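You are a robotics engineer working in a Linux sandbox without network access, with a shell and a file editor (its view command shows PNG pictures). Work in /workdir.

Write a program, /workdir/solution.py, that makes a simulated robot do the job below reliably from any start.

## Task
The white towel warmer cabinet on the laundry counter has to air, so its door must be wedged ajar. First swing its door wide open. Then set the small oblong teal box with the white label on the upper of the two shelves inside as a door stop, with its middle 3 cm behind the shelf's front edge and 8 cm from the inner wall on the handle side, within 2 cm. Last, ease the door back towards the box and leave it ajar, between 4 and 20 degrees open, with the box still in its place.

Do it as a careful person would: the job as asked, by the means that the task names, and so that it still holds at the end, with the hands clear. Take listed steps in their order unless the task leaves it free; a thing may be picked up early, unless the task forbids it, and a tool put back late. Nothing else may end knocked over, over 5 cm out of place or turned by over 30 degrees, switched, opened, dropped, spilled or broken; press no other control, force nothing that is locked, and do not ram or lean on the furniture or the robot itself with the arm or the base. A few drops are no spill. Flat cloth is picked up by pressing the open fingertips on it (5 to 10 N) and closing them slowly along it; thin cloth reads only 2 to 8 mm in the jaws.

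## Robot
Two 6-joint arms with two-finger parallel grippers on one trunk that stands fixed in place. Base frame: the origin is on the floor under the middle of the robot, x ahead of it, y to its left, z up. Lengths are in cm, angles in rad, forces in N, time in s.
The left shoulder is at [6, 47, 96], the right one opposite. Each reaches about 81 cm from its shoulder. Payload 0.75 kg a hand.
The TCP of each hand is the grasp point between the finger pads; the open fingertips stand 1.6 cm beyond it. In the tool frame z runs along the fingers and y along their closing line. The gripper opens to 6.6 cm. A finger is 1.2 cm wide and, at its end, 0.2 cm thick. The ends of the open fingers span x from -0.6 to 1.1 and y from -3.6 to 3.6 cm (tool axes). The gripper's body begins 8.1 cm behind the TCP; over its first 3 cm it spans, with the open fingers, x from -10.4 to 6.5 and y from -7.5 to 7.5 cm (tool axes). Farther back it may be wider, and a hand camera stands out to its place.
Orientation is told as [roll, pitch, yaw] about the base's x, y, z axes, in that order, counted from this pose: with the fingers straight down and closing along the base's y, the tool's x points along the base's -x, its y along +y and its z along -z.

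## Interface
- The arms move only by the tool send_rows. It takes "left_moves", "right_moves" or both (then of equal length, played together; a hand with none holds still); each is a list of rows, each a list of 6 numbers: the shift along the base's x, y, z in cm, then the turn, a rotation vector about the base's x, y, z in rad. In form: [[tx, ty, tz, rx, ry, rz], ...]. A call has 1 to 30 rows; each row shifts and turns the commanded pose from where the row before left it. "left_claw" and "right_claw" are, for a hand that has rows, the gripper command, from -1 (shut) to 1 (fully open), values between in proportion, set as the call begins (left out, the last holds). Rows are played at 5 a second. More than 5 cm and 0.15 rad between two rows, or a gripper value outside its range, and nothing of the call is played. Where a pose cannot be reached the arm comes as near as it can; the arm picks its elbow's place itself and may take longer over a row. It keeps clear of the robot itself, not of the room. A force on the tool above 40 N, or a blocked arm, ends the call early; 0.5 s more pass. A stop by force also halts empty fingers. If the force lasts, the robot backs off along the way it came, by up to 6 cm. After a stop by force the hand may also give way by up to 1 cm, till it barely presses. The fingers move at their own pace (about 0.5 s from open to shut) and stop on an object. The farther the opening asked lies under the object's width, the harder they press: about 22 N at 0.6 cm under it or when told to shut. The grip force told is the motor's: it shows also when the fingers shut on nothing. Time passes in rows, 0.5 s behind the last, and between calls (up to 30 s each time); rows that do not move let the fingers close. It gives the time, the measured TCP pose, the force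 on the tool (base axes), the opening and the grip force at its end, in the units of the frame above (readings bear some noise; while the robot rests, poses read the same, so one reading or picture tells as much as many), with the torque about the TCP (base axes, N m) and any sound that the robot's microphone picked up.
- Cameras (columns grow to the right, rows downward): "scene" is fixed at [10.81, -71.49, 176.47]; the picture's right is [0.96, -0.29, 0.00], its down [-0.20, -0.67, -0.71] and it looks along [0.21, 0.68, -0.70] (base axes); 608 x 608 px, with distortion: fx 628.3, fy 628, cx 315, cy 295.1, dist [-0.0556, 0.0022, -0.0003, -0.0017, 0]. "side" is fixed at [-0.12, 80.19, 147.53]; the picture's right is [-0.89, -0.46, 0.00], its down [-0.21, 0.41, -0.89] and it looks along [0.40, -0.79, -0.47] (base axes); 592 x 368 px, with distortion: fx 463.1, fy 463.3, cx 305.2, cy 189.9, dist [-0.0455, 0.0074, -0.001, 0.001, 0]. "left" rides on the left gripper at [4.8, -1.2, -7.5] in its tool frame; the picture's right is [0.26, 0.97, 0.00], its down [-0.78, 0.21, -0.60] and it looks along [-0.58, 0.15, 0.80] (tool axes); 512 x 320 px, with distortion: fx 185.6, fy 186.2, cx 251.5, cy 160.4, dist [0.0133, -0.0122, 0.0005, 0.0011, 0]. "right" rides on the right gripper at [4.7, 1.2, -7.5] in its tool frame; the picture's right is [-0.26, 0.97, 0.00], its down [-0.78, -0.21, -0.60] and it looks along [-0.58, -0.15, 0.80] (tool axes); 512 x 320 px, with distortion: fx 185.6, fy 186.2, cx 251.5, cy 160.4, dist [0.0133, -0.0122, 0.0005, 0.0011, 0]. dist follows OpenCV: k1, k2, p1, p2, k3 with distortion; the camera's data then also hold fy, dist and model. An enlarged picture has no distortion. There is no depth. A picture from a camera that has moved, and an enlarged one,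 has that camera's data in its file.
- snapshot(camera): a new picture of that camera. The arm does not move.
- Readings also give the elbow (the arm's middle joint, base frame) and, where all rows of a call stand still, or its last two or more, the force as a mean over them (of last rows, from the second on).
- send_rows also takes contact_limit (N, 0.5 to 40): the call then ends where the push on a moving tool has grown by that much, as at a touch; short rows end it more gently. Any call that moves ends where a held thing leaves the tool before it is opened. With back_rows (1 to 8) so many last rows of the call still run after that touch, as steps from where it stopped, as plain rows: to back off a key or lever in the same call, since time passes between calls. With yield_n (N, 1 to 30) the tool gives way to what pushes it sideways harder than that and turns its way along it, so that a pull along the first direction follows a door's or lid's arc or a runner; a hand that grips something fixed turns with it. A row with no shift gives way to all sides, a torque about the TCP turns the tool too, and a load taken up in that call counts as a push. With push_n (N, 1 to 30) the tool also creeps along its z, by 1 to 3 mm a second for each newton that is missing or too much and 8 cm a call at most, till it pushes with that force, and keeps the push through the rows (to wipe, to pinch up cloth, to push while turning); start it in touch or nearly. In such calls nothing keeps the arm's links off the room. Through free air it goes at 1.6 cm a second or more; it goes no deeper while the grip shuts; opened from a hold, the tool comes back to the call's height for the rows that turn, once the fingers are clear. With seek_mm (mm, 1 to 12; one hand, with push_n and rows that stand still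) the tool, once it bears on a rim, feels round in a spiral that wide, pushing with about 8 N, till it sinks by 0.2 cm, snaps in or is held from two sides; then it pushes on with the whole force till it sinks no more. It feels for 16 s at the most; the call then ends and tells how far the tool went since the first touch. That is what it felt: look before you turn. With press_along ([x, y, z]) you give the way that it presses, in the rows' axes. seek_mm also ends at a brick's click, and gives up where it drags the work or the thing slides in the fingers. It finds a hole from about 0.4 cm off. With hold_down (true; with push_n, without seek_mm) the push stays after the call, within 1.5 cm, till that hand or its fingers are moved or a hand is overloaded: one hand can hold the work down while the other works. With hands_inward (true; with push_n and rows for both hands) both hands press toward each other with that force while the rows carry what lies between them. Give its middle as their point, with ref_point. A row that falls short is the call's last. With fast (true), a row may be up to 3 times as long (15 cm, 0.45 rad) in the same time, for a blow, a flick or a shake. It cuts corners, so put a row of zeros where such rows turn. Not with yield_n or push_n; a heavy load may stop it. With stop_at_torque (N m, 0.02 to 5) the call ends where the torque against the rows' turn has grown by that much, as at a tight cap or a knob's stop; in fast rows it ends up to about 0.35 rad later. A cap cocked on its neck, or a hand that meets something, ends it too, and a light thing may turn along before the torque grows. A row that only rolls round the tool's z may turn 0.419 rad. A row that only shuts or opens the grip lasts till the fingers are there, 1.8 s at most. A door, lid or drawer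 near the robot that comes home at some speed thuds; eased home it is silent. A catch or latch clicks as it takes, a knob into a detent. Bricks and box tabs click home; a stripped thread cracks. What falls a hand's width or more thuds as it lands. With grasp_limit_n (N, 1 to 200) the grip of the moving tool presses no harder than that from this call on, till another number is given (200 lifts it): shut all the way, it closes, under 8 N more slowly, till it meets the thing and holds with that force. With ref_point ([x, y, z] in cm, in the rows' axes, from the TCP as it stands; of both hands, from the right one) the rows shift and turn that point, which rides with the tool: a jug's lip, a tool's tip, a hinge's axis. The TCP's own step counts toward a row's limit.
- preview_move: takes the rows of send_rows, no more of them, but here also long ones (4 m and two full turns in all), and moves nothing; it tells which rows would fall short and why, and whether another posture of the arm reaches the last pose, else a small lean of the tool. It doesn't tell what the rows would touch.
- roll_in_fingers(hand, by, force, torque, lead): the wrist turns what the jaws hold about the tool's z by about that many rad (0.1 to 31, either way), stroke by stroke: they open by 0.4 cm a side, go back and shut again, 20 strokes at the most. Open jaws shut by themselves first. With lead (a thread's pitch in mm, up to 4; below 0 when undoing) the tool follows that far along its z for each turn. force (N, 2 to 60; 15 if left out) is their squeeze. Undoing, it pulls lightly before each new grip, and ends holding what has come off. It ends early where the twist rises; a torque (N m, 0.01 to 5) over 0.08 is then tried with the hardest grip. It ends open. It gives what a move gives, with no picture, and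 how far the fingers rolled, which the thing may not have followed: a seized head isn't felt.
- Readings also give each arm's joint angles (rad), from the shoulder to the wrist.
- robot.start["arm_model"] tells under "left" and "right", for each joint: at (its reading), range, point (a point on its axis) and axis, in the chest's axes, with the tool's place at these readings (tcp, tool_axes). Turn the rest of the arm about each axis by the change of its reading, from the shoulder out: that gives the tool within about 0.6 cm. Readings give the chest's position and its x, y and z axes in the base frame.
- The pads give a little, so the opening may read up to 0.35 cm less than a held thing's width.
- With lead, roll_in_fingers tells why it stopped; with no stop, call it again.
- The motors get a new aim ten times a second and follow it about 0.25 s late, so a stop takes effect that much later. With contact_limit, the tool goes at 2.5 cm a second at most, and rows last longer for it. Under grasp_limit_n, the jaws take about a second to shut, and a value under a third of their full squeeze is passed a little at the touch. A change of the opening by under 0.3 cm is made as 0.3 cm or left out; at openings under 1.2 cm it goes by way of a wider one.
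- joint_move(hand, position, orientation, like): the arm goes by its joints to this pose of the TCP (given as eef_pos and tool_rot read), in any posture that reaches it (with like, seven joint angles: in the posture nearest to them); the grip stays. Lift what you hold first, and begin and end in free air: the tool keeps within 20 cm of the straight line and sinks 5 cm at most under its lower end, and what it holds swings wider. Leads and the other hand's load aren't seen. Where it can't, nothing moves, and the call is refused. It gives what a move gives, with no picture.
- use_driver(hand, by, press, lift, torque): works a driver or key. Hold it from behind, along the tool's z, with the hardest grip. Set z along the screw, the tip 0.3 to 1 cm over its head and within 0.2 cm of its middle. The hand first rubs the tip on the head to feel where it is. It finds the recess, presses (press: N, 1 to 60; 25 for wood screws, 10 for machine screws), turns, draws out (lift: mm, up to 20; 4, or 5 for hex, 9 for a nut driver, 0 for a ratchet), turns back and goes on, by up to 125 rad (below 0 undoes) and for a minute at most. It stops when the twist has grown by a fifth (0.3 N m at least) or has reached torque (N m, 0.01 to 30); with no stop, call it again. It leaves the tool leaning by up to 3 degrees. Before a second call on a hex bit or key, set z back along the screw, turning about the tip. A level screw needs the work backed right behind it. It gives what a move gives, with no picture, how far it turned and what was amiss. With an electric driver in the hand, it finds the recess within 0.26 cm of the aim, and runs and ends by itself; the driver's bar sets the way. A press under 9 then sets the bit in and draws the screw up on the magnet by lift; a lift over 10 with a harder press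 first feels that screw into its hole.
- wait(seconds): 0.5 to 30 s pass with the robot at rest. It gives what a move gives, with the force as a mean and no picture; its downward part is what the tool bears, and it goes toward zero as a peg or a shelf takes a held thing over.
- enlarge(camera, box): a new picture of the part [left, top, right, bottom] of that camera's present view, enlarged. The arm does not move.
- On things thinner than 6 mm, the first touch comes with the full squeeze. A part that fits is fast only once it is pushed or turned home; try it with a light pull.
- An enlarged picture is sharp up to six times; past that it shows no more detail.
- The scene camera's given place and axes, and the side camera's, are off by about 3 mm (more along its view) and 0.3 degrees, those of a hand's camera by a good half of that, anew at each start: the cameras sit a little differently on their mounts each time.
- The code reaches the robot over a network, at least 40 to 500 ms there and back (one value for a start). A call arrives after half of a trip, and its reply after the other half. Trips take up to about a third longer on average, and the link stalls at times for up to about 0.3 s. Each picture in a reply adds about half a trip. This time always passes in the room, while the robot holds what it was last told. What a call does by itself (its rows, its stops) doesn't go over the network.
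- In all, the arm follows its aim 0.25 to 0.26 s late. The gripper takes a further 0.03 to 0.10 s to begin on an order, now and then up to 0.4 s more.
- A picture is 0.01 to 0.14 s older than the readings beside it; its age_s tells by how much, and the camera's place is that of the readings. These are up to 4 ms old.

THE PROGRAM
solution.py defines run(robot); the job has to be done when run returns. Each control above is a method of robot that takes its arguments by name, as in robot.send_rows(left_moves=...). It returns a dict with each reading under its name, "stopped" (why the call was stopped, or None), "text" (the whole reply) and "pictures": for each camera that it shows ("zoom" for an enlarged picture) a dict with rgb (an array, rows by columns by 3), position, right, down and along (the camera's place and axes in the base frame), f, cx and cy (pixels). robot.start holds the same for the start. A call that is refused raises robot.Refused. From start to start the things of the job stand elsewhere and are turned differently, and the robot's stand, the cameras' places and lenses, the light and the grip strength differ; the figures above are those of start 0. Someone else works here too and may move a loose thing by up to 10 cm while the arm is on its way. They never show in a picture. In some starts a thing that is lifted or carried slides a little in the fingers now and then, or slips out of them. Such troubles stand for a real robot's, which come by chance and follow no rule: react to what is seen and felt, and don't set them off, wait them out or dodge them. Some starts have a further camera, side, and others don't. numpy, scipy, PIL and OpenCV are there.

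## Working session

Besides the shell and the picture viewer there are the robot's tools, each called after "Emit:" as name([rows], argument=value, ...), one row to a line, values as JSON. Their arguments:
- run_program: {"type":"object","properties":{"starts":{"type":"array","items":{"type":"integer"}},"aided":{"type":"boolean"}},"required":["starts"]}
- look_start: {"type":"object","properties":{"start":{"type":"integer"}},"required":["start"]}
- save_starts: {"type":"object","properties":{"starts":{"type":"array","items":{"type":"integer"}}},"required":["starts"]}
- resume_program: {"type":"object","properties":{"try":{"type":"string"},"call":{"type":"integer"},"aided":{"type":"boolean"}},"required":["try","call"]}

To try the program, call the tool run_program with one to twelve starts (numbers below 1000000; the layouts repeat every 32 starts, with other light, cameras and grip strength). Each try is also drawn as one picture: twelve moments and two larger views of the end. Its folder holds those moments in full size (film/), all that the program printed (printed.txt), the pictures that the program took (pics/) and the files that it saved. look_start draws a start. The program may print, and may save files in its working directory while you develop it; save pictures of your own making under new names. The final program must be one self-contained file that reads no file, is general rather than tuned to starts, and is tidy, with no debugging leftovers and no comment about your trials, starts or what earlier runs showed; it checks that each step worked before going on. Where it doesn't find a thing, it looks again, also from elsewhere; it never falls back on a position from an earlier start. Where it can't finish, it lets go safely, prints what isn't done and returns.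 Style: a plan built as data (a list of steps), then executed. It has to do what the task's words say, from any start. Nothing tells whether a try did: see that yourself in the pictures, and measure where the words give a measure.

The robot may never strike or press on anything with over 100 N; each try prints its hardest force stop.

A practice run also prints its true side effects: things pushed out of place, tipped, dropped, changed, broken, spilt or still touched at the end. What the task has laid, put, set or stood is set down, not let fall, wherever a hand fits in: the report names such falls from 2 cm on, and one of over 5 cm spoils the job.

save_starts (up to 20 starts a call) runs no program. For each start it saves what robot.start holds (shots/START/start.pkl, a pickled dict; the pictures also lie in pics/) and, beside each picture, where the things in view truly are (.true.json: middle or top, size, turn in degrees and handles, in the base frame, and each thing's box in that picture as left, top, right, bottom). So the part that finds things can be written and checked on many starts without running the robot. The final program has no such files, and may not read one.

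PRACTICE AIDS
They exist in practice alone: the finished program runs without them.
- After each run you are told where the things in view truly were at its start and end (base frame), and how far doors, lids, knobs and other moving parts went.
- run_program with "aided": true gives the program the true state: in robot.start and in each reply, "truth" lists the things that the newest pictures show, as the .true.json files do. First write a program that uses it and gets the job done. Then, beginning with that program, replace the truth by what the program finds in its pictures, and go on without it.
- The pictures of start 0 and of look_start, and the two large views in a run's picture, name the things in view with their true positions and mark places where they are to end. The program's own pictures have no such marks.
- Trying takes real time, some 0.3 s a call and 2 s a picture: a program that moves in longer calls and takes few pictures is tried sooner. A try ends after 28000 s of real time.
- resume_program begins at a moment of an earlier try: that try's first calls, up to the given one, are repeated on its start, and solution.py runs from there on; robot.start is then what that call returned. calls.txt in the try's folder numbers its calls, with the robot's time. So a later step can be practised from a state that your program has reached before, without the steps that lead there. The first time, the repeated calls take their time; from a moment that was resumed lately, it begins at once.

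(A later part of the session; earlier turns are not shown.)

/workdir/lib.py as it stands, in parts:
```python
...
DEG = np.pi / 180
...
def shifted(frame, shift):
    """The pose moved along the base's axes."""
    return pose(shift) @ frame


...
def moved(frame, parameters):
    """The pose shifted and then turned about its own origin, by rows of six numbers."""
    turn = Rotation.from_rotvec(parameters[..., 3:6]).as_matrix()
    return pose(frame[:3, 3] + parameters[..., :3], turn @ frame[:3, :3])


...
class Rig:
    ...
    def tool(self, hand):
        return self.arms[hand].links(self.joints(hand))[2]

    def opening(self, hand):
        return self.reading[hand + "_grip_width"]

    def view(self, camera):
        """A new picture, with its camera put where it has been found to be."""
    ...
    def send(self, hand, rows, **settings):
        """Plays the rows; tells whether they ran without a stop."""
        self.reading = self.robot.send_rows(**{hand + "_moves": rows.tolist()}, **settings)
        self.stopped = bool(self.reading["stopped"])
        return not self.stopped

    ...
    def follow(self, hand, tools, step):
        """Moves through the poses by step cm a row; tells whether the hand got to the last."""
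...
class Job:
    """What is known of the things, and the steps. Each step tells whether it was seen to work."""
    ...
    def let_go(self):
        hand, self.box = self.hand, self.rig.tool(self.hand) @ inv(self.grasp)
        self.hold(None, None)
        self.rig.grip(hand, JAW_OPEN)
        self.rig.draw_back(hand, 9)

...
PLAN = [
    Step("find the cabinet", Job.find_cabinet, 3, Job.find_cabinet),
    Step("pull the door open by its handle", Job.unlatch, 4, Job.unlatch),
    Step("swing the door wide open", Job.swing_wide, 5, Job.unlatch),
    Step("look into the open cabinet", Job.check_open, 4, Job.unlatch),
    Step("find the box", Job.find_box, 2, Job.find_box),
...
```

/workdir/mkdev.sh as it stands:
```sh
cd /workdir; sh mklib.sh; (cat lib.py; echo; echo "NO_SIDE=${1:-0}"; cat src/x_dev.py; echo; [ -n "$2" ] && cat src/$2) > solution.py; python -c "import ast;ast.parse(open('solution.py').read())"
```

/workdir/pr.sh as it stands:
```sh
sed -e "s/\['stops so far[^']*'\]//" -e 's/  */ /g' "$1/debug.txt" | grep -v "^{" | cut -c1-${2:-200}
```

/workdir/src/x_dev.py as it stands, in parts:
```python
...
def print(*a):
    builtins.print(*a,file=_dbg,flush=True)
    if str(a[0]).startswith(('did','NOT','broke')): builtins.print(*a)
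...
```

Emit:
run_program(starts=[2021,4011,4001,4008,4002,4000], aided=true)

```text
start 2021: the program ran to its end; ended at 195 s after 100 calls; force stops 0; side effects: none; picture: runs/030_start2021/film.png
truly, at the start (base frame, cm): towel warmer door middle [61.3, 23.9, 100.9], turned to 0.0 degrees (shut 0.0, open 110.0); slide box middle [45.7, -3.4, 83.7], turned -90.0 degrees
truly, at the end (base frame, cm): towel warmer door middle [57.5, 24.0, 100.9], turned to 10.5 degrees (shut 0.0, open 110.0); slide box middle [66.7, 13.7, 103.5], turned -90.0 degrees; top towel warmer shelf top [75.8, 24.0, 100.8], turned -90.0 degrees; dish cloth middle [77.1, 23.8, 115.1], its own corners [[67.7, 33.7, 115.1], [67.1, 14.9, 115.1], [86.0, 14.3, 115.2], [86.5, 33.0, 115.2]], 100% lying open
truly, parts that move: towel warmer door turns from 0 (shut) to 110 (open) degrees: 0 at the start, 0 to 97.7 on the way, 10.5 at the end; towel warmer switch turns from -7 (shut) to 7 (open) degrees: -7 at the start, -7 to -7 on the way, -7 at the end; cleaning top drawer slides from 0 (shut) to 360 (open) mm: 0 at the start, 0 to 0 on the way, 0 at the end

start 4011: the program ran to its end; ended at 216 s after 106 calls; force stops 0; side effects: none; picture: runs/030_start4011/film.png
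truly, at the start (base frame, cm): towel warmer door middle [61.3, -1.1, 100.9], turned to 0.0 degrees (shut 0.0, open 110.0); slide box middle [43.7, -25.9, 83.7], turned -90.0 degrees
truly, at the end (base frame, cm): towel warmer door middle [57.3, -1.0, 100.9], turned to 10.9 degrees (shut 0.0, open 110.0); slide box middle [66.4, -11.3, 103.5], turned -85.0 degrees; wrapped soap middle [60.0, -48.4, 82.4], turned 180.0 degrees; towel warmer switch middle [61.3, -16.0, 84.4], turned to -7.0 degrees (shut -7.0, open 7.0)
truly, parts that move: towel warmer door turns from 0 (shut) to 110 (open) degrees: 0 at the start, 0 to 96.5 on the way, 10.9 at the end; towel warmer switch turns from -7 (shut) to 7 (open) degrees: -7 at the start, -7 to -7 on the way, -7 at the end; cleaning top drawer slides from 0 (shut) to 360 (open) mm: 0 at the start, 0 to 0 on the way, 0 at the end

start 4001: the program ran to its end; ended at 217 s after 124 calls; force stops 0; side effects: slide box tipped; picture: runs/030_start4001/film.png
truly, at the start (base frame, cm): towel warmer door middle [66.3, -6.1, 100.9], turned to 0.0 degrees (shut 0.0, open 110.0); slide box middle [48.3, -30.3, 83.7], turned -90.0 degrees
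truly, at the end (base frame, cm): towel warmer door middle [62.2, -6.0, 100.9], turned to 11.3 degrees (shut 0.0, open 110.0); slide box middle [71.6, -16.4, 103.5], turned -84.0 degrees; wrapped soap middle [66.7, -52.0, 82.4], turned 180.0 degrees; towel warmer switch middle [66.3, -21.0, 84.4], turned to -7.0 degrees (shut -7.0, open 7.0)
truly, parts that move: towel warmer door turns from 0 (shut) to 110 (open) degrees: 0 at the start, 0 to 95.7 on the way, 11.3 at the end; towel warmer switch turns from -7 (shut) to 7 (open) degrees: -7 at the start, -7 to -7 on the way, -7 at the end; cleaning top drawer slides from 0 (shut) to 360 (open) mm: 0 at the start, 0 to 0 on the way, 0 at the end
did not work: set the box on the upper shelf

start 4008: the program ran to its end; ended at 175 s after 91 calls; force stops 0; side effects: none; picture: runs/030_start4008/film.png
truly, at the start (base frame, cm): towel warmer door middle [66.3, 23.9, 100.9], turned to 0.0 degrees (shut 0.0, open 110.0); slide box middle [49.1, -2.7, 83.7], turned -90.0 degrees
truly, at the end (base frame, cm): towel warmer door middle [62.6, 24.0, 100.9], turned to 10.3 degrees (shut 0.0, open 110.0); slide box middle [71.7, 13.7, 103.5], turned -100.0 degrees; top towel warmer shelf top [80.8, 24.0, 100.8], turned -90.0 degrees; dish cloth middle [82.1, 23.8, 115.1], its own corners [[72.7, 33.7, 115.1], [72.1, 14.9, 115.1], [91.0, 14.3, 115.2], [91.5, 33.0, 115.2]], 100% lying open
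truly, parts that move: towel warmer door turns from 0 (shut) to 110 (open) degrees: 0 at the start, 0 to 97.3 on the way, 10.3 at the end; towel warmer switch turns from -7 (shut) to 7 (open) degrees: -7 at the start, -7 to -7 on the way, -7 at the end; cleaning top drawer slides from 0 (shut) to 360 (open) mm: 0 at the start, 0 to 0 on the way, 0 at the end

start 4002: the program ran to its end; ended at 220 s after 110 calls; force stops 0; side effects: none; picture: runs/030_start4002/film.png
truly, at the start (base frame, cm): towel warmer door middle [61.3, -1.1, 100.9], turned to 0.0 degrees (shut 0.0, open 110.0); slide box middle [44.2, -27.8, 83.7], turned -90.0 degrees
truly, at the end (base frame, cm): towel warmer door middle [57.2, -1.0, 100.9], turned to 11.4 degrees (shut 0.0, open 110.0); slide box middle [66.8, -11.4, 103.5], turned -84.0 degrees; wrapped soap middle [60.0, -46.3, 82.4], turned -180.0 degrees; towel warmer switch middle [61.4, -16.0, 84.4], turned to -7.0 degrees (shut -7.0, open 7.0)
truly, parts that move: towel warmer door turns from 0 (shut) to 110 (open) degrees: 0 at the start, 0 to 96.4 on the way, 11.4 at the end; towel warmer switch turns from -7 (shut) to 7 (open) degrees: -7 at the start, -7 to -7 on the way, -7 at the end; cleaning top drawer slides from 0 (shut) to 360 (open) mm: 0 at the start, 0 to 0 on the way, 0 at the end; mending top drawer slides from 0 (shut) to 360 (open) mm: 0 at the start, 0 to 0 on the way, 0 at the end
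did not work: pick up the box

start 4000: the program ran to its end; ended at 220 s after 99 calls; force stops 0; side effects: none; picture: runs/030_start4000/film.png
truly, at the start (base frame, cm): towel warmer door middle [61.3, 23.9, 100.9], turned to 0.0 degrees (shut 0.0, open 110.0); slide box middle [44.0, -0.8, 83.7], turned -90.0 degrees
truly, at the end (base frame, cm): towel warmer door middle [57.3, 24.0, 100.9], turned to 11.1 degrees (shut 0.0, open 110.0); slide box middle [66.8, 13.9, 103.5], turned -90.0 degrees; top towel warmer shelf top [75.8, 24.0, 100.8], turned -90.0 degrees; dish cloth middle [77.1, 23.8, 115.1], its own corners [[67.7, 33.7, 115.1], [67.1, 14.9, 115.1], [86.0, 14.3, 115.2], [86.5, 33.0, 115.2]], 100% lying open
truly, parts that move: towel warmer door turns from 0 (shut) to 110 (open) degrees: 0 at the start, 0 to 99.2 on the way, 11.1 at the end; towel warmer switch turns from -7 (shut) to 7 (open) degrees: -7 at the start, -7 to -7 on the way, -7 at the end; cleaning top drawer slides from 0 (shut) to 360 (open) mm: 0 at the start, 0 to 0 on the way, 0 at the end
did not work: pick up the box
```

```bash
cd /workdir && grep -H HOOK runs/030_*/debug.txt | cut -c1-120; sh pr.sh runs/030_start4001 170 | sed -n '/HOOK/,/done: have the door/p'
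```

```text
runs/030_start2021/debug.txt:HOOK [44.  -3.3 92. ] [47.0, -3.8, 92.2] 1 5.54
runs/030_start4000/debug.txt:HOOK [40.4  7.  91.9] [43.5, 6.3, 91.8] 7 5.54
runs/030_start4001/debug.txt:HOOK [ 45.3 -30.8  92.2] [46.6, -30.1, 88.1] 119 5.54
runs/030_start4002/debug.txt:HOOK [ 45.6 -36.3  92.4] [48.9, -36.8, 92.0] 1 5.54
runs/030_start4008/debug.txt:HOOK [48.6 -3.6 92.1] [50.8, -3.0, 92.3] 2 5.53
runs/030_start4011/debug.txt:HOOK [ 41.8 -25.6  92.1] [45.1, -25.6, 92.2] 2 5.54
HOOK [ 45.3 -30.8 92.2] [46.6, -30.1, 88.1] 119 5.54
 #54 t93 r 11 [ 54.7 -16.8 106. ] F [-11 -12 -5] w 5.52 29.9 [ 0.7 0.3 1.5 -0.9 0.7 1.2] 
 #55 t94 r 1 [ 54.5 -16.5 105.8] F [-1 -1 1] w 5.52 30.3 [ 0.7 0.3 1.5 -0.8 0.7 1.2] 
 #56 t95 r 1 [ 54.3 -16.5 105.3] F [1 0 3] w 5.52 29.9 [ 0.7 0.3 1.5 -0.8 0.7 1.1] 
 held #57 [-6.28 -0. -0.82] dip 35.0 -> [ 59.8 -16.4 106.39] yaw 5.5 pitch 0.0 merit 15 ([54.8, -16.5, 101.1], -85.0, 118)
 held #58 [-3.27 0. -0.43] dip 33.2 -> [ 56.82 -16.68 105.9 ] yaw 5.5 pitch 1.8 merit 13 ([54.7, -16.5, 101.0], -85.0, 119)
 #59 t99 r 10 [ 46.4 -29.7 92.7] F [10 10 -8] w 5.52 29.5 [ 0.6 0.1 2.2 -1.6 0.5 2. ] 
 #60 t102 r 11 [ 47.1 -29.6 90.8] F [ 1 2 -4] w 5.52 29.8 [ 0.6 0.2 2.3 -1.9 0.5 2.4] ["stopped in row 6 (right hand): the force on the tool changed by as much as was ask
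 #61 t104 r 6 [ 47. -29.6 90.8] F [ 3 2 -3] w 6.6 0.0 [ 0.6 0.2 2.3 -1.9 0.5 2.4] 
 #62 t107 r 10 [ 39.5 -29.2 95.4] F [10 8 -6] w 6.6 0.1 [ 0.8 -0.1 2.4 -1.5 0.6 2. ] 
did not work: set the box on the upper shelf
 door #64 96.0 lead 78 expected 96.0 true 95.7
 search box #64 (array([ 51.33, -29.56, 83.28]), 1, -1) merit 302 ([52.6, -29.0, 83.7], -89.0, 180)
done: find the box
 plan pick 2.1 right [-3.6 0. 0.6] dip 35
 #65 t110 r 2 [ 36.7 -29.6 92.7] F [ 2 -1 7] w 6.6 0.0 [ 0.9 -0.1 2.5 -1.6 0.6 2.2] 
 look #66 [-0.37 -0.33 0.04] [ 0.1 -0. 0.5] merit 91
 box #66 [ 51.6 -29.75 83.56] yaw 0.8 pitch 0.5 merit 93 traced 1.00 ([52.6, -29.0, 83.7], -89.0, 180)
 #67 t114 r 7 [ 41.1 -30. 88.2] F [-8 -5 4] w 6.6 0.0 [ 0.7 0.1 2.5 -1.9 0.6 2.4] 
 look #68 [0.54 0.06 0.3 ] [0.8 0.3 0.1] merit 57
 box #68 [ 51.45 -29.69 83.79] yaw 0.9 pitch 0.6 merit 76 traced 1.00 ([52.6, -29.0, 83.7], -89.0, 180)
 #69 t116 r 3 [ 43.6 -29.8 87.2] F [-9 -5 5] w 6.6 0.1 [ 0.7 0.2 2.4 -1.9 0.6 2.5] 
 look #70 [ 0.69 -0.17 0.31] [-0. 0.8 0.3] merit 51
 box #70 [ 51.42 -29.69 83.89] yaw 0.7 pitch 0.6 merit 71 traced 0.99 ([52.6, -29.0, 83.7], -89.0, 180)
 #71 t119 r 5 [ 46.1 -29.7 85.4] F [-10 -4 6] w 6.6 0.1 [ 0.6 0.3 2.3 -2. 0.6 2.5] 
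 #72 t120 r 5 [ 48.3 -29.8 83.7] F [-10 -4 5] w 6.6 0.1 [ 0.6 0.4 2.2 -2.1 0.6 2.6] 
 #73 t122 r 6 [ 48.4 -29.8 83.7] F [-8 -6 6] w 5.52 32.7 [ 0.6 0.4 2.2 -2.1 0.6 2.6] 
 held #74 [-3.52 -0. 0.35] dip 34.9 -> [ 51.4 -29.73 84.07] yaw 0.7 pitch 0.6 merit 27 ([52.7, -29.1, 83.7], -89.0, 180)
 #75 t124 r 5 [ 48. -30. 85.9] F [ 0 1 -12] w 5.52 33.9 [ 0.6 0.3 2.2 -1.9 0.5 2.4] 
 held #76 [-3.56 0. 0.38] dip 33.7 -> [ 51.01 -30.08 86.01] yaw 0.3 pitch 3.7 merit 47 ([52.3, -29.4, 85.8], -90.0, 178)
done: pick up the box
 #77 t128 r 13 [ 54.8 -16.2 107.2] F [-12 -12 -5] w 5.52 32.3 [ 0.7 0.3 1.5 -0.9 0.7 1.2] 
 #78 t129 r 2 [ 54.4 -16.4 106.2] F [3 2 2] w 5.52 33.1 [ 0.7 0.3 1.5 -0.9 0.7 1.2] 
 held #79 [-3.59 0. 0.4 ] dip 34.3 -> [ 57.31 -16.62 106.15] yaw 5.0 pitch -0.7 merit 44 ([58.4, -16.1, 106.0], -85.0, 178)
 #80 t133 r 14 [ 67.4 -16.9 105.3] F [-22 -13 -6] w 5.52 33.1 [ 0.6 0.7 0.9 -0.6 0.7 0.7] 
 held #81 [-3.56 0. 0.4 ] dip 33.4 -> [ 70.06 -16.85 105. ] yaw 5.1 pitch 1.2 merit 35 ([71.1, -16.5, 104.9], -85.0, 179)
 #82 t135 r 1 [ 67.6 -16.9 105.8] F [-20 -12 -6] w 5.52 33.3 [ 0.6 0.7 0.9 -0.6 0.8 0.7] 
 #83 t136 r 2 [ 67.9 -16.9 104.9] F [5 3 5] w 5.52 33.0 [ 0.6 0.7 0.9 -0.6 0.7 0.8] 
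 held #84 [-3.54 -0. 0.43] dip 34.3 -> [ 70.59 -16.7 104.79] yaw 5.1 pitch -1.2 merit 38 ([71.7, -16.4, 104.5], -85.0, 177)
 #85 t137 r 2 [ 67.9 -16.8 104. ] F [19 14 11] w 5.52 32.6 [ 0.6 0.7 0.9 -0.6 0.7 0.8] 
 #86 t138 r 1 [ 67.7 -16.8 104. ] F [6 3 5] w 5.52 32.5 [ 0.6 0.7 0.9 -0.6 0.7 0.8] 
 #87 t140 r 6 [ 67.5 -17. 103.5] F [0 0 4] w 6.6 0.0 [ 0.6 0.7 0.9 -0.6 0.7 0.8] 
 #88 t142 r 10 [ 60.7 -17.2 106.6] F [18 11 1] w 6.6 0.1 [ 0.6 0.4 1.2 -0.6 0.7 0.9] 
done: set the box on the upper shelf
done: have the door wide open
```

```bash
cd /workdir && cat > src/x_end.py <<'E'
def hook(spy,J):
    state=dict(left=1)
    place0=Job.place_box
    def place(s):
        rig,h=s.rig,s.hand;box=s.box
        if state['left']>0 and box[2,3]<90:
            state['left']-=1
            T=lambda:(rig.view(h),rig.view('scene'),spy.truth.get('slide box'))[2]
            rig.follow(h,[shifted(box@s.grasp,(2,0,7.5))],1.0)
            for lim in (2.0,1.5,1.2,1.0):
                rig.send(h,np.zeros((6,6)),grasp_limit_n=lim);b=T()
                if b['tilt']>60 or rig.opening(h)<4: break
            rig.send(h,np.zeros((6,6)),grasp_limit_n=200);b=T()
            print('HOOK',lim,rig.tool(h)[:3,3].round(1),b['centre'],b['tilt'],rig.opening(h))
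            if rig.opening(h)>4 and b['tilt']>60:
                for _ in range(2):
                    rig.follow(h,[moved(rig.tool(h),np.array([0,0,0,0,(90-b['tilt'])*DEG,0]))],1.0);b=T()
                rig.follow(h,[shifted(rig.tool(h),(0,0,86.4-b['centre'][2]))],1.0)
                s.let_go();b=T();print('HOOK stood',b['centre'],b['tilt']);return False
        return place0(s)
    PLAN[6]=PLAN[6]._replace(act=place)
E
sh mkdev.sh 0 x_end.py
```

```text
(no output)
```

Emit:
run_program(starts=[2021,4011,4001,4008,4004,4005], aided=true)

```text
start 2021: the program ran to its end; ended at 205 s after 110 calls; force stops 0; side effects: none; picture: runs/031_start2021/film.png
truly, at the start (base frame, cm): towel warmer door middle [61.3, 23.9, 100.9], turned to 0.0 degrees (shut 0.0, open 110.0); slide box middle [45.7, -3.4, 83.7], turned -90.0 degrees
truly, at the end (base frame, cm): towel warmer door middle [57.5, 24.0, 100.9], turned to 10.6 degrees (shut 0.0, open 110.0); slide box middle [66.7, 13.9, 103.5], turned -90.0 degrees; top towel warmer shelf top [75.8, 24.0, 100.8], turned -90.0 degrees; dish cloth middle [77.1, 23.8, 115.1], its own corners [[67.7, 33.7, 115.1], [67.1, 14.9, 115.1], [86.0, 14.3, 115.2], [86.5, 33.0, 115.2]], 100% lying open
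truly, parts that move: towel warmer door turns from 0 (shut) to 110 (open) degrees: 0 at the start, 0 to 97.7 on the way, 10.6 at the end; towel warmer switch turns from -7 (shut) to 7 (open) degrees: -7 at the start, -7 to -7 on the way, -7 at the end; cleaning top drawer slides from 0 (shut) to 360 (open) mm: 0 at the start, 0 to 0 on the way, 0 at the end

start 4011: the program ran to its end; ended at 228 s after 118 calls; force stops 0; side effects: none; picture: runs/031_start4011/film.png
truly, at the start (base frame, cm): towel warmer door middle [61.3, -1.1, 100.9], turned to 0.0 degrees (shut 0.0, open 110.0); slide box middle [43.7, -25.9, 83.7], turned -90.0 degrees
truly, at the end (base frame, cm): towel warmer door middle [57.4, -1.0, 100.9], turned to 10.8 degrees (shut 0.0, open 110.0); slide box middle [66.5, -11.3, 103.5], turned -85.0 degrees; wrapped soap middle [60.0, -48.4, 82.4], turned 180.0 degrees; towel warmer switch middle [61.3, -16.0, 84.4], turned to -7.0 degrees (shut -7.0, open 7.0)
truly, parts that move: towel warmer door turns from 0 (shut) to 110 (open) degrees: 0 at the start, 0 to 96.5 on the way, 10.8 at the end; towel warmer switch turns from -7 (shut) to 7 (open) degrees: -7 at the start, -7 to -7 on the way, -7 at the end; cleaning top drawer slides from 0 (shut) to 360 (open) mm: 0 at the start, 0 to 0 on the way, 0 at the end

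start 4001: the program ran to its end; ended at 191 s after 113 calls; force stops 0; side effects: none; picture: runs/031_start4001/film.png
truly, at the start (base frame, cm): towel warmer door middle [66.3, -6.1, 100.9], turned to 0.0 degrees (shut 0.0, open 110.0); slide box middle [48.3, -30.3, 83.7], turned -90.0 degrees
truly, at the end (base frame, cm): towel warmer door middle [62.2, -6.0, 100.9], turned to 11.3 degrees (shut 0.0, open 110.0); slide box middle [71.5, -16.3, 103.5], turned -84.0 degrees
truly, parts that move: towel warmer door turns from 0 (shut) to 110 (open) degrees: 0 at the start, 0 to 95.9 on the way, 11.3 at the end; towel warmer switch turns from -7 (shut) to 7 (open) degrees: -7 at the start, -7 to -7 on the way, -7 at the end; cleaning top drawer slides from 0 (shut) to 360 (open) mm: 0 at the start, 0 to 0 on the way, 0 at the end

start 4008: the program ran to its end; ended at 273 s after 154 calls; force stops 3, the hardest at 40 N; side effects: none; picture: runs/031_start4008/film.png
truly, at the start (base frame, cm): towel warmer door middle [66.3, 23.9, 100.9], turned to 0.0 degrees (shut 0.0, open 110.0); slide box middle [49.1, -2.7, 83.7], turned -90.0 degrees
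truly, at the end (base frame, cm): towel warmer door middle [62.5, 24.0, 100.9], turned to 10.5 degrees (shut 0.0, open 110.0); slide box middle [71.7, 14.3, 103.5], turned -95.0 degrees; top towel warmer shelf top [80.8, 24.0, 100.8], turned -90.0 degrees; dish cloth middle [82.1, 23.8, 115.1], its own corners [[72.7, 33.7, 115.1], [72.1, 14.9, 115.1], [91.0, 14.3, 115.2], [91.5, 33.0, 115.2]], 100% lying open
truly, parts that move: towel warmer door turns from 0 (shut) to 110 (open) degrees: 0 at the start, 0 to 96.7 on the way, 10.5 at the end; towel warmer switch turns from -7 (shut) to 7 (open) degrees: -7 at the start, -7 to -7 on the way, -7 at the end; cleaning top drawer slides from 0 (shut) to 360 (open) mm: 0 at the start, 0 to 0 on the way, 0 at the end
did not work: pick up the box
did not work: set the box on the upper shelf
did not work: set the box on the upper shelf

start 4004: the program ran to its end; ended at 274 s after 141 calls; force stops 0; side effects: none; picture: runs/031_start4004/film.png
truly, at the start (base frame, cm): towel warmer door middle [61.3, -1.1, 100.9], turned to 0.0 degrees (shut 0.0, open 110.0); slide box middle [43.6, -26.9, 83.7], turned -90.0 degrees; towel warmer switch middle [61.3, -16.0, 84.4], turned to -7.0 degrees (shut -7.0, open 7.0)
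truly, at the end (base frame, cm): towel warmer door middle [57.4, -1.0, 100.9], turned to 10.8 degrees (shut 0.0, open 110.0); slide box middle [66.8, -11.2, 103.5], turned -90.0 degrees; wrapped soap middle [60.0, -45.4, 82.4], turned 180.0 degrees; towel warmer switch middle [61.3, -16.0, 84.4], turned to -7.0 degrees (shut -7.0, open 7.0)
truly, parts that move: towel warmer door turns from 0 (shut) to 110 (open) degrees: 0 at the start, 0 to 96.7 on the way, 10.8 at the end; towel warmer switch turns from -7 (shut) to 7 (open) degrees: -7 at the start, -7 to -7 on the way, -7 at the end; cleaning top drawer slides from 0 (shut) to 360 (open) mm: 0 at the start, 0 to 0 on the way, 0 at the end
did not work: set the box on the upper shelf

start 4005: the program ran to its end; ended at 263 s after 149 calls; force stops 1, the hardest at 40 N; side effects: slide box tipped; picture: runs/031_start4005/film.png
truly, at the start (base frame, cm): towel warmer door middle [61.3, 23.9, 100.9], turned to 0.0 degrees (shut 0.0, open 110.0); slide box middle [45.7, -3.4, 83.7], turned -90.0 degrees
truly, at the end (base frame, cm): towel warmer door middle [57.3, 24.0, 100.9], turned to 10.9 degrees (shut 0.0, open 110.0); slide box middle [67.0, 14.1, 103.6], turned -180.0 degrees; top towel warmer shelf top [75.8, 24.0, 100.8], turned -90.0 degrees; dish cloth middle [77.1, 23.8, 115.1], its own corners [[67.7, 33.7, 115.1], [67.1, 14.9, 115.1], [86.0, 14.3, 115.2], [86.5, 33.0, 115.2]], 100% lying open
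truly, parts that move: towel warmer door turns from 0 (shut) to 110 (open) degrees: 0 at the start, 0 to 97.7 on the way, 10.9 at the end; towel warmer switch turns from -7 (shut) to 7 (open) degrees: -7 at the start, -7 to -7 on the way, -7 at the end; cleaning top drawer slides from 0 (shut) to 360 (open) mm: 0 at the start, 0 to 0 on the way, 0 at the end
did not work: set the box on the upper shelf
did not work: set the box on the upper shelf
```

```bash
cd /workdir && grep -H HOOK runs/031_*/debug.txt | cut -c1-120; for r in 4008 4005; do echo == $r; sh pr.sh runs/031_start$r 165 | sed -n '/HOOK stood/,/done: have the door/p' | grep -v "  *look \| door #"; done
```

```text
runs/031_start2021/debug.txt:HOOK 1.0 [45.3 -3.2 91.5] [48.1, -3.7, 91.7] 1 5.54
runs/031_start4001/debug.txt:HOOK 1.0 [ 46.2 -31.2  91.4] [50.6, -30.4, 91.0] 1 5.52
runs/031_start4004/debug.txt:HOOK 1.0 [ 42.3 -26.9  90.7] [44.6, -26.7, 87.2] 105 5.54
runs/031_start4004/debug.txt:HOOK stood [45.5, -26.2, 86.5] 90
runs/031_start4005/debug.txt:HOOK 2.0 [45.1 -2.9 91. ] [45.9, -3.7, 87.3] 112 5.55
runs/031_start4005/debug.txt:HOOK stood [47.6, -3.8, 86.5] 90
runs/031_start4008/debug.txt:HOOK 2.0 [51.6  2.  91.1] [52.2, 2.6, 87.0] 97 5.53
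runs/031_start4008/debug.txt:HOOK stood [54.3, 1.9, 86.5] 90
runs/031_start4011/debug.txt:HOOK 1.0 [ 42.7 -25.4  91. ] [46.2, -25.5, 91.2] 1 5.54
== 4008
HOOK stood [54.3, 1.9, 86.5] 90
did not work: set the box on the upper shelf
 search box #76 (array([55.18, 1.04, 86.35]), -29, -89) merit 261 ([54.3, 1.9, 86.5], -103.0, 90)
done: find the box
 plan pick 2.4 left [-3. -0. -0.2] dip -30
 #77 t125 l 8 [ 46.7 2.8 102.7] F [-13 20 -6] w 6.61 0.1 [ 1. 0.6 0.9 -0.5 1.2 0.8] 
 box #78 [55.49 1.07 86.57] yaw 148.3 pitch 89.3 merit 113 traced 0.99 ([54.3, 1.9, 86.5], -103.0, 90)
 #79 t129 l 7 [49.7 2. 97.3] F [-16 21 -5] w 6.61 0.0 [ 0.9 0.8 0.8 -0.4 1.2 0.8] 
 box #80 [55.39 1.05 86.84] yaw 161.3 pitch 89.0 merit 115 traced 0.98 ([54.3, 1.9, 86.5], -103.0, 90)
 #81 t131 l 3 [51.2 1.9 95. ] F [-14 18 -2] w 6.61 0.0 [ 0.9 0.8 0.8 -0.4 1.2 0.8] 
 box #82 [55.28 1.1 86.88] yaw 160.3 pitch 89.0 merit 110 traced 0.97 ([54.3, 1.9, 86.5], -103.0, 90)
 #83 t135 l 6 [52.7 1.4 92.2] F [-18 21 -1] w 6.61 0.0 [ 0.9 0.9 0.7 -0.4 1.2 0.7] 
 #84 t136 l 6 [54.1 1.2 89.5] F [-19 22 0] w 6.61 0.0 [ 0.9 1. 0.6 -0.4 1.1 0.7] 
 #85 t139 l 6 [54.2 1.2 89.5] F [-13 15 0] w 5.53 30.9 [ 0.9 1. 0.6 -0.4 1.1 0.7] 
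 held #86 [-2.97 0. -0.27] dip -30.0 -> [55.41 1.12 86.97] yaw 165.3 pitch 89.0 merit 83 ([54.4, 1.8, 86.5], -103.0, 90)
 #87 t141 l 5 [54.3 1.1 93.2] F [-20 23 -5] w 5.53 30.3 [ 0.9 1. 0.5 -0.4 1.3 0.7] 
 held #88 [-3. 0. -0.22] dip -29.9 -> [55.38 0.95 90.72] yaw -172.0 pitch 89.2 merit 57 ([54.4, 1.7, 90.2], -103.0, 90)
done: pick up the box
 #89 t147 l 18 [ 55.3 20.8 116.9] F [ 16 -18 2] w 5.53 30.9 [ 0.9 0.5 1.1 -1.5 1.5 1.8] 
 #90 t151 l 18 [ 54.6 11.4 106.1] F [-1 2 3] w 5.53 31.1 [ 0.8 0.7 1.6 -2.6 1.4 2.7] 
 #91 t152 l 2 [ 54. 11.2 105.1] F [ 2 -2 4] w 5.53 31.1 [ 0.8 0.7 1.7 -2.6 1.4 2.7] 
 held #92 [-2.5 0. -1.28] dip -39.5 -> [ 58.97 13.14 106.38] yaw -5.2 pitch 9.7 merit 50 ([58.2, 13.7, 105.1], -95.0, 1)
 held #93 [-2.5 0. -1.22] dip -39.5 -> [ 58.96 13.14 106.32] yaw -5.2 pitch 9.7 merit 50 ([58.2, 13.7, 105.0], -95.0, 1)
 #94 t157 l 8 [47.1 14.3 93. ] F [ 4 -3 4] w 5.53 31.8 [ 0.8 1. 1.8 -2.6 2. 2.9] 
 #95 t159 l 11 [46.9 14.4 91.2] F [ 7 -7 -8] w 5.53 31.0 [ 0.8 1. 1.7 -2.6 2. 2.9] ["stopped in row 3 (left hand): the force on the tool changed by as much as was as
 #96 t161 l 6 [46.9 14.3 91.2] F [ 7 -8 -7] w 6.61 0.1 [ 0.8 1. 1.7 -2.6 2. 2.9] 
 #97 t164 l 9 [42.5 15.7 91.2] F [-4 0 -1] w 6.61 0.1 [ 0.9 1.1 1.8 -2.5 2.2 3. ] ['stopped in row 9 (left hand): the force on the tool passed its limit at 40 N (the
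 #98 t166 l 7 [42.2 15.8 91.2] F [-1 -2 -2] w 6.61 0.1 [ 0.9 1.1 1.8 -2.5 2.2 3. ] ['stopped in row 7 (left hand): the force on the tool passed its limit at 40 N (th
 #99 t168 l 7 [41.9 15.9 91.2] F [-1 -2 -3] w 6.61 0.0 [ 0.9 1.1 1.8 -2.5 2.2 3. ] ['stopped in row 7 (left hand): the force on the tool passed its limit at 40 N (th
did not work: set the box on the upper shelf
 search box #101 (array([55.07, 17.1 , 83.66]), 9, 0) merit 88 ([54.6, 17.6, 83.7], -81.0, 0)
done: find the box
 plan pick 2.1 left [-3.6 0. 0.6] dip 35
 #102 t175 l 17 [39.4 13.7 91.8] F [ 5 -12 -6] w 6.61 0.1 [ 1.1 0.4 1.9 -1.3 1. 2.1] 
 box #103 [56.11 17.1 84.13] yaw 9.1 pitch 0.2 merit 80 traced 0.98 ([54.6, 17.6, 83.7], -81.0, 0)
 #104 t178 l 6 [43.9 14.4 90.7] F [-8 10 3] w 6.61 0.1 [ 1. 0.4 1.9 -1.4 0.9 2.1] 
 box #105 [56.02 17.02 84.13] yaw 9.5 pitch 0.0 merit 86 traced 0.99 ([54.6, 17.6, 83.7], -81.0, 0)
 #106 t181 l 4 [46.7 14.7 87.9] F [-9 10 4] w 6.61 0.1 [ 1. 0.5 1.8 -1.4 0.8 2.1] 
 box #107 [55.94 17.03 84.16] yaw 9.3 pitch -0.2 merit 70 traced 1.00 ([54.6, 17.6, 83.7], -81.0, 0)
 #108 t183 l 5 [48.7 15. 86.2] F [-10 10 5] w 6.61 0.1 [ 0.9 0.6 1.8 -1.5 0.8 2.1] 
 #109 t185 l 5 [51.2 15.4 84.6] F [-10 10 6] w 6.61 0.0 [ 0.9 0.6 1.7 -1.5 0.8 2.1] 
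 #110 t187 l 6 [51.3 15.2 84.6] F [-7 9 5] w 5.53 31.0 [ 0.9 0.6 1.7 -1.5 0.8 2.1] 
 held #111 [-3.47 -0. 0.47] dip 35.1 -> [56. 16.98 84.26] yaw 9.5 pitch -0.2 merit 22 ([54.7, 17.4, 83.8], -81.0, 0)
 #112 t189 l 5 [51.1 15.4 86.2] F [ 0 0 -9] w 5.53 30.9 [ 0.9 0.6 1.7 -1.4 0.8 2. ] 
 held #113 [-3.47 -0. 0.42] dip 35.4 -> [55.7 17.02 85.92] yaw 8.9 pitch 0.9 merit 60 ([54.4, 17.6, 85.3], -81.0, 2)
done: pick up the box
 #114 t194 l 11 [ 55.3 12.5 105.7] F [ 1 -1 -10] w 5.53 30.6 [ 0.8 0.4 1.3 -0.9 0.8 1.1] 
 #115 t195 l 2 [ 54.9 13.1 106.7] F [ 14 -16 0] w 5.53 31.4 [ 0.8 0.4 1.4 -0.9 0.8 1.1] 
 #116 t196 l 1 [ 54.7 13.3 106.1] F [ 14 -16 0] w 5.53 30.7 [ 0.8 0.4 1.4 -0.9 0.8 1.1] 
 held #117 [-3.47 0. 0.51] dip 34.6 -> [ 59.34 13.3 105.64] yaw -5.1 pitch 1.0 merit 54 ([58.1, 14.2, 105.2], -95.0, 0)
 #118 t200 l 14 [ 67.6 13.6 107.6] F [-24 17 -8] w 5.53 31.1 [ 0.6 0.8 0.6 -0.6 0.9 0.7] 
 held #119 [-3.48 0. 0.49] dip 35.1 -> [ 72.37 13.51 107.55] yaw -4.9 pitch -2.0 merit 59 ([71.1, 14.5, 106.8], -95.0, 2)
 #120 t202 l 2 [ 68. 13.5 106. ] F [-20 14 -6] w 5.53 31.0 [ 0.6 0.8 0.6 -0.6 0.9 0.7] 
 #121 t203 l 2 [ 68.1 13.4 104.6] F [ 7 -6 5] w 5.53 31.2 [ 0.6 0.8 0.6 -0.6 0.9 0.7] 
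 held #122 [-3.38 0. 0.77] dip 34.0 -> [ 72.73 13.26 104.05] yaw -4.9 pitch 1.2 merit 56 ([71.6, 14.3, 103.5], -95.0, 0)
 #123 t206 l 1 [ 68.3 13.3 104.3] F [ 19 -15 10] w 5.53 30.9 [ 0.6 0.8 0.7 -0.7 0.8 0.8] 
 #124 t207 l 1 [ 68.2 13.4 104.3] F [ 19 -14 10] w 5.53 31.2 [ 0.6 0.8 0.7 -0.7 0.8 0.8] 
 #125 t208 l 6 [ 68. 13.3 103.9] F [0 0 2] w 6.61 0.1 [ 0.6 0.8 0.7 -0.7 0.8 0.7] 
 #126 t211 l 10 [ 61. 13.8 106.8] F [ 19 -15 2] w 6.61 0.1 [ 0.7 0.5 1.1 -0.8 0.8 0.9] 
done: set the box on the upper shelf
done: have the door wide open
== 4005
HOOK stood [47.6, -3.8, 86.5] 90
did not work: set the box on the upper shelf
 search box #69 (array([47.79, -3.34, 86.41]), -4, -90) merit 259 ([47.6, -3.8, 86.5], -91.0, 90)
done: find the box
 plan pick 2.3 left [-3.6 -0. -0.2] dip 35
 #70 t120 l 13 [36.8 2.1 93.8] F [-1 3 -8] w 6.59 0.1 [ 1.1 0.7 0.9 -0.5 1.6 1.9] 
 #71 t123 l 13 [ 47.4 3.5 102.6] F [-19 15 -8] w 6.59 0.1 [0.7 0.7 0.7 0.4 1.4 2.2] 
 box #72 [48.03 -2.95 86.08] yaw 37.3 pitch 88.4 merit 65 traced 1.00 ([47.6, -3.8, 86.5], -91.0, 90)
 #73 t126 l 7 [48.1 1. 97.6] F [ 5 -4 7] w 6.59 0.0 [0.7 0.7 0.8 0.5 1.2 2.1] 
 box #74 [47.87 -3.01 86.01] yaw 48.3 pitch 88.4 merit 64 traced 1.00 ([47.6, -3.8, 86.5], -91.0, 90)
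 #75 t129 l 4 [47.5 -0.8 93.6] F [-22 20 -4] w 6.59 0.1 [0.7 0.8 0.8 0.5 1.2 2.1] 
 box #76 [47.83 -2.97 86.18] yaw 51.5 pitch 88.4 merit 61 traced 0.99 ([47.6, -3.8, 86.5], -91.0, 90)
 #77 t132 l 5 [47.6 -2.4 91.8] F [-22 21 -2] w 6.59 0.0 [0.7 0.9 0.8 0.4 1.1 2.2] 
 #78 t134 l 5 [47.7 -4.1 89.5] F [-22 23 -1] w 6.59 0.1 [0.8 1. 0.7 0.4 1.1 2.2] 
 #79 t136 l 6 [47.7 -4.2 89.5] F [-4 5 3] w 5.44 27.0 [0.8 1. 0.7 0.4 1.1 2.2] 
 held #80 [-3.48 0. -0.27] dip 35.3 -> [47.88 -3.06 86.28] yaw 45.8 pitch 88.2 merit 27 ([47.8, -3.9, 86.5], -91.0, 90)
 #81 t138 l 4 [47.7 -4.2 92.6] F [-14 14 -6] w 5.44 27.1 [0.8 1. 0.6 0.4 1.2 2.2] 
 held #82 [-3.49 0. -0.24] dip 35.6 -> [47.84 -3.05 89.36] yaw 66.2 pitch 88.0 merit 67 ([47.7, -3.9, 89.6], -91.0, 91)
done: pick up the box
 #83 t141 l 13 [47.8 -3.1 91.3] F [-16 15 -4] w 5.44 26.8 [0.8 0.9 0.6 0.3 1.2 2.2] ['stopped in row 4 (left hand): the force on the tool passed its limit at 40 N (t
 held #84 [-3.49 0. -0.29] dip 35.6 -> [48.29 -1.59 88.08] yaw 46.9 pitch 80.6 merit 66 ([48.1, -2.5, 88.3], -94.0, 86)
 #85 t145 l 13 [42. -1.1 90.5] F [ 17 -27 -1] w 5.44 26.4 [ 1. 0.7 1. -0.3 1.1 1.8] 
 #86 t149 l 12 [43.1 0.4 88.2] F [ 4 -8 2] w 5.44 27.3 [ 1.1 0.7 1.3 -1.1 1. 1.7] 
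 held #87 [-3.54 -0. -0.16] dip 35.8 -> [46.38 1.42 88.01] yaw -0.5 pitch 1.8 merit 58 ([46.2, 0.6, 88.1], -171.0, 90)
 #88 t151 l 4 [42.8 0.4 85.3] F [ 2 -5 3] w 5.44 26.6 [ 1.2 0.8 1.4 -1.2 0.9 1.9] 
 held #89 [-3.55 -0. -0.22] dip 35.6 -> [46.11 1.49 85.27] yaw -0.4 pitch -0.0 merit 51 ([45.9, 0.6, 85.3], -132.0, 89)
 #90 t153 l 1 [42.6 0.5 84.4] F [-3 11 3] w 5.44 27.0 [ 1.2 0.8 1.4 -1.2 0.9 1.9] 
 #91 t154 l 1 [42.7 0.4 83.7] F [-6 20 7] w 5.44 27.1 [ 1.2 0.8 1.3 -1.2 1. 1.9] 
 #92 t156 l 6 [42.7 0.4 83.7] F [ 0 0 -1] w 6.59 0.0 [ 1.2 0.8 1.3 -1.2 1. 1.9] 
 #93 t159 l 10 [35.3 0.2 87. ] F [ 7 -19 -7] w 6.59 0.0 [ 1.3 0.7 1.5 -1.2 1.1 1.9] 
did not work: set the box on the upper shelf
 search box #95 (array([45.98, 1.14, 83.61]), 1, 0) merit 267 ([45.9, 0.6, 83.8], 92.0, 90)
done: find the box
 plan pick 2.3 left [-3.6 -0. -0.2] dip 30
 #96 t163 l 3 [30.5 -0.4 90.8] F [ 4 -14 -8] w 6.59 0.0 [ 1.4 0.7 1.5 -1.2 1.2 2. ] 
 box #97 [46.77 1.43 83.53] yaw 0.6 pitch -1.0 merit 72 traced 1.00 ([45.9, 0.6, 83.8], 92.0, 90)
 #98 t167 l 7 [35.6 0. 89.8] F [-1 -2 5] w 6.59 0.0 [ 1.3 0.7 1.5 -1.3 1.1 2.1] 
 box #99 [46.28 1.47 83.71] yaw 0.2 pitch -0.7 merit 68 traced 0.94 ([45.9, 0.6, 83.8], 92.0, 90)
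 #100 t170 l 5 [38. 0.6 86. ] F [-7 17 5] w 6.59 0.1 [ 1.3 0.8 1.5 -1.3 1.1 2. ] 
 box #101 [46.31 1.41 83.83] yaw 0.2 pitch -0.7 merit 39 traced 1.00 ([45.9, 0.6, 83.8], 92.0, 90)
 #102 t171 l 1 [38.2 0.1 86.4] F [-6 18 4] w 6.59 0.0 [ 1.3 0.8 1.4 -1.3 1.1 2. ] 
 box #103 [46.31 1.43 83.83] yaw 0.3 pitch -0.7 merit 37 traced 0.98 ([45.9, 0.6, 83.8], 92.0, 90)
 #104 t174 l 5 [40.5 0.3 85.1] F [-7 17 5] w 6.59 0.0 [ 1.2 0.8 1.4 -1.3 1. 2. ] 
 #105 t176 l 5 [42.9 0.2 83.7] F [-9 17 6] w 6.59 0.0 [ 1.2 0.9 1.3 -1.4 1. 2. ] 
 #106 t178 l 6 [43. 0.1 83.7] F [-5 11 4] w 5.44 27.2 [ 1.2 0.9 1.3 -1.4 1. 2. ] 
 held #107 [-3.33 0. -0.33] dip 29.8 -> [46.12 1.23 83.99] yaw 0.2 pitch -0.7 merit 20 ([46.0, 0.4, 83.8], -103.0, 90)
 #108 t180 l 5 [42.9 0.2 85.3] F [ 7 -15 -11] w 5.44 26.6 [ 1.2 0.8 1.3 -1.3 1. 1.9] 
 held #109 [-3.36 0. -0.31] dip 29.9 -> [46. 1.35 85.47] yaw 0.0 pitch 0.2 merit 54 ([45.8, 0.5, 85.4], 120.0, 91)
done: pick up the box
 #110 t184 l 13 [ 50.9 13.1 105.7] F [ -1 0 -10] w 5.44 27.1 [ 0.9 0.3 1.5 -1.1 0.9 1.4] 
 #111 t185 l 1 [ 50.8 13.4 106.4] F [ 12 -17 1] w 5.44 27.1 [ 0.9 0.3 1.5 -1.1 0.9 1.4] 
 #112 t186 l 1 [ 50.5 13.8 105.9] F [ 13 -17 0] w 5.44 26.6 [ 0.9 0.3 1.6 -1.1 0.9 1.5] 
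 held #113 [-3.37 0. -0.34] dip 29.8 -> [ 53.56 14.66 105.96] yaw -0.4 pitch 0.3 merit 49 ([53.5, 14.0, 106.0], -135.0, 89)
 #114 t191 l 14 [ 63.4 14.1 106.6] F [-21 17 -7] w 5.44 27.2 [ 0.7 0.6 1. -0.9 0.8 1.1] 
 held #115 [-3.35 0. -0.36] dip 30.0 -> [ 66.63 14.9 107.12] yaw -0.3 pitch -1.6 merit 47 ([66.5, 14.3, 106.9], -67.0, 88)
 #116 t193 l 2 [ 63.8 13.8 105.4] F [-21 19 -6] w 5.44 26.6 [ 0.7 0.6 1. -0.9 0.8 1.1] 
 #117 t194 l 2 [ 63.9 13.8 104.6] F [ 5 -5 5] w 5.44 26.9 [ 0.7 0.6 1. -0.9 0.8 1.1] 
 held #118 [-3.33 -0. -0.27] dip 30.3 -> [ 67.06 14.55 104.88] yaw -0.1 pitch -0.3 merit 43 ([66.9, 14.0, 104.8], -138.0, 89)
 #119 t196 l 2 [ 63.9 13.8 103.4] F [ 2 -4 6] w 5.44 26.7 [ 0.7 0.6 1. -0.9 0.8 1.1] 
 #120 t197 l 1 [ 64. 13.9 103.4] F [ 5 -6 8] w 5.44 27.4 [ 0.7 0.6 1. -1. 0.8 1.1] 
 #121 t200 l 6 [ 64. 13.9 103.4] F [ 5 -3 2] w 6.59 0.0 [ 0.7 0.6 1.1 -1. 0.8 1.2] 
 #122 t202 l 10 [ 56.5 13.5 105.3] F [ 17 -15 2] w 6.59 0.0 [ 0.8 0.4 1.3 -1. 0.8 1.2] 
done: set the box on the upper shelf
done: have the door wide open
```

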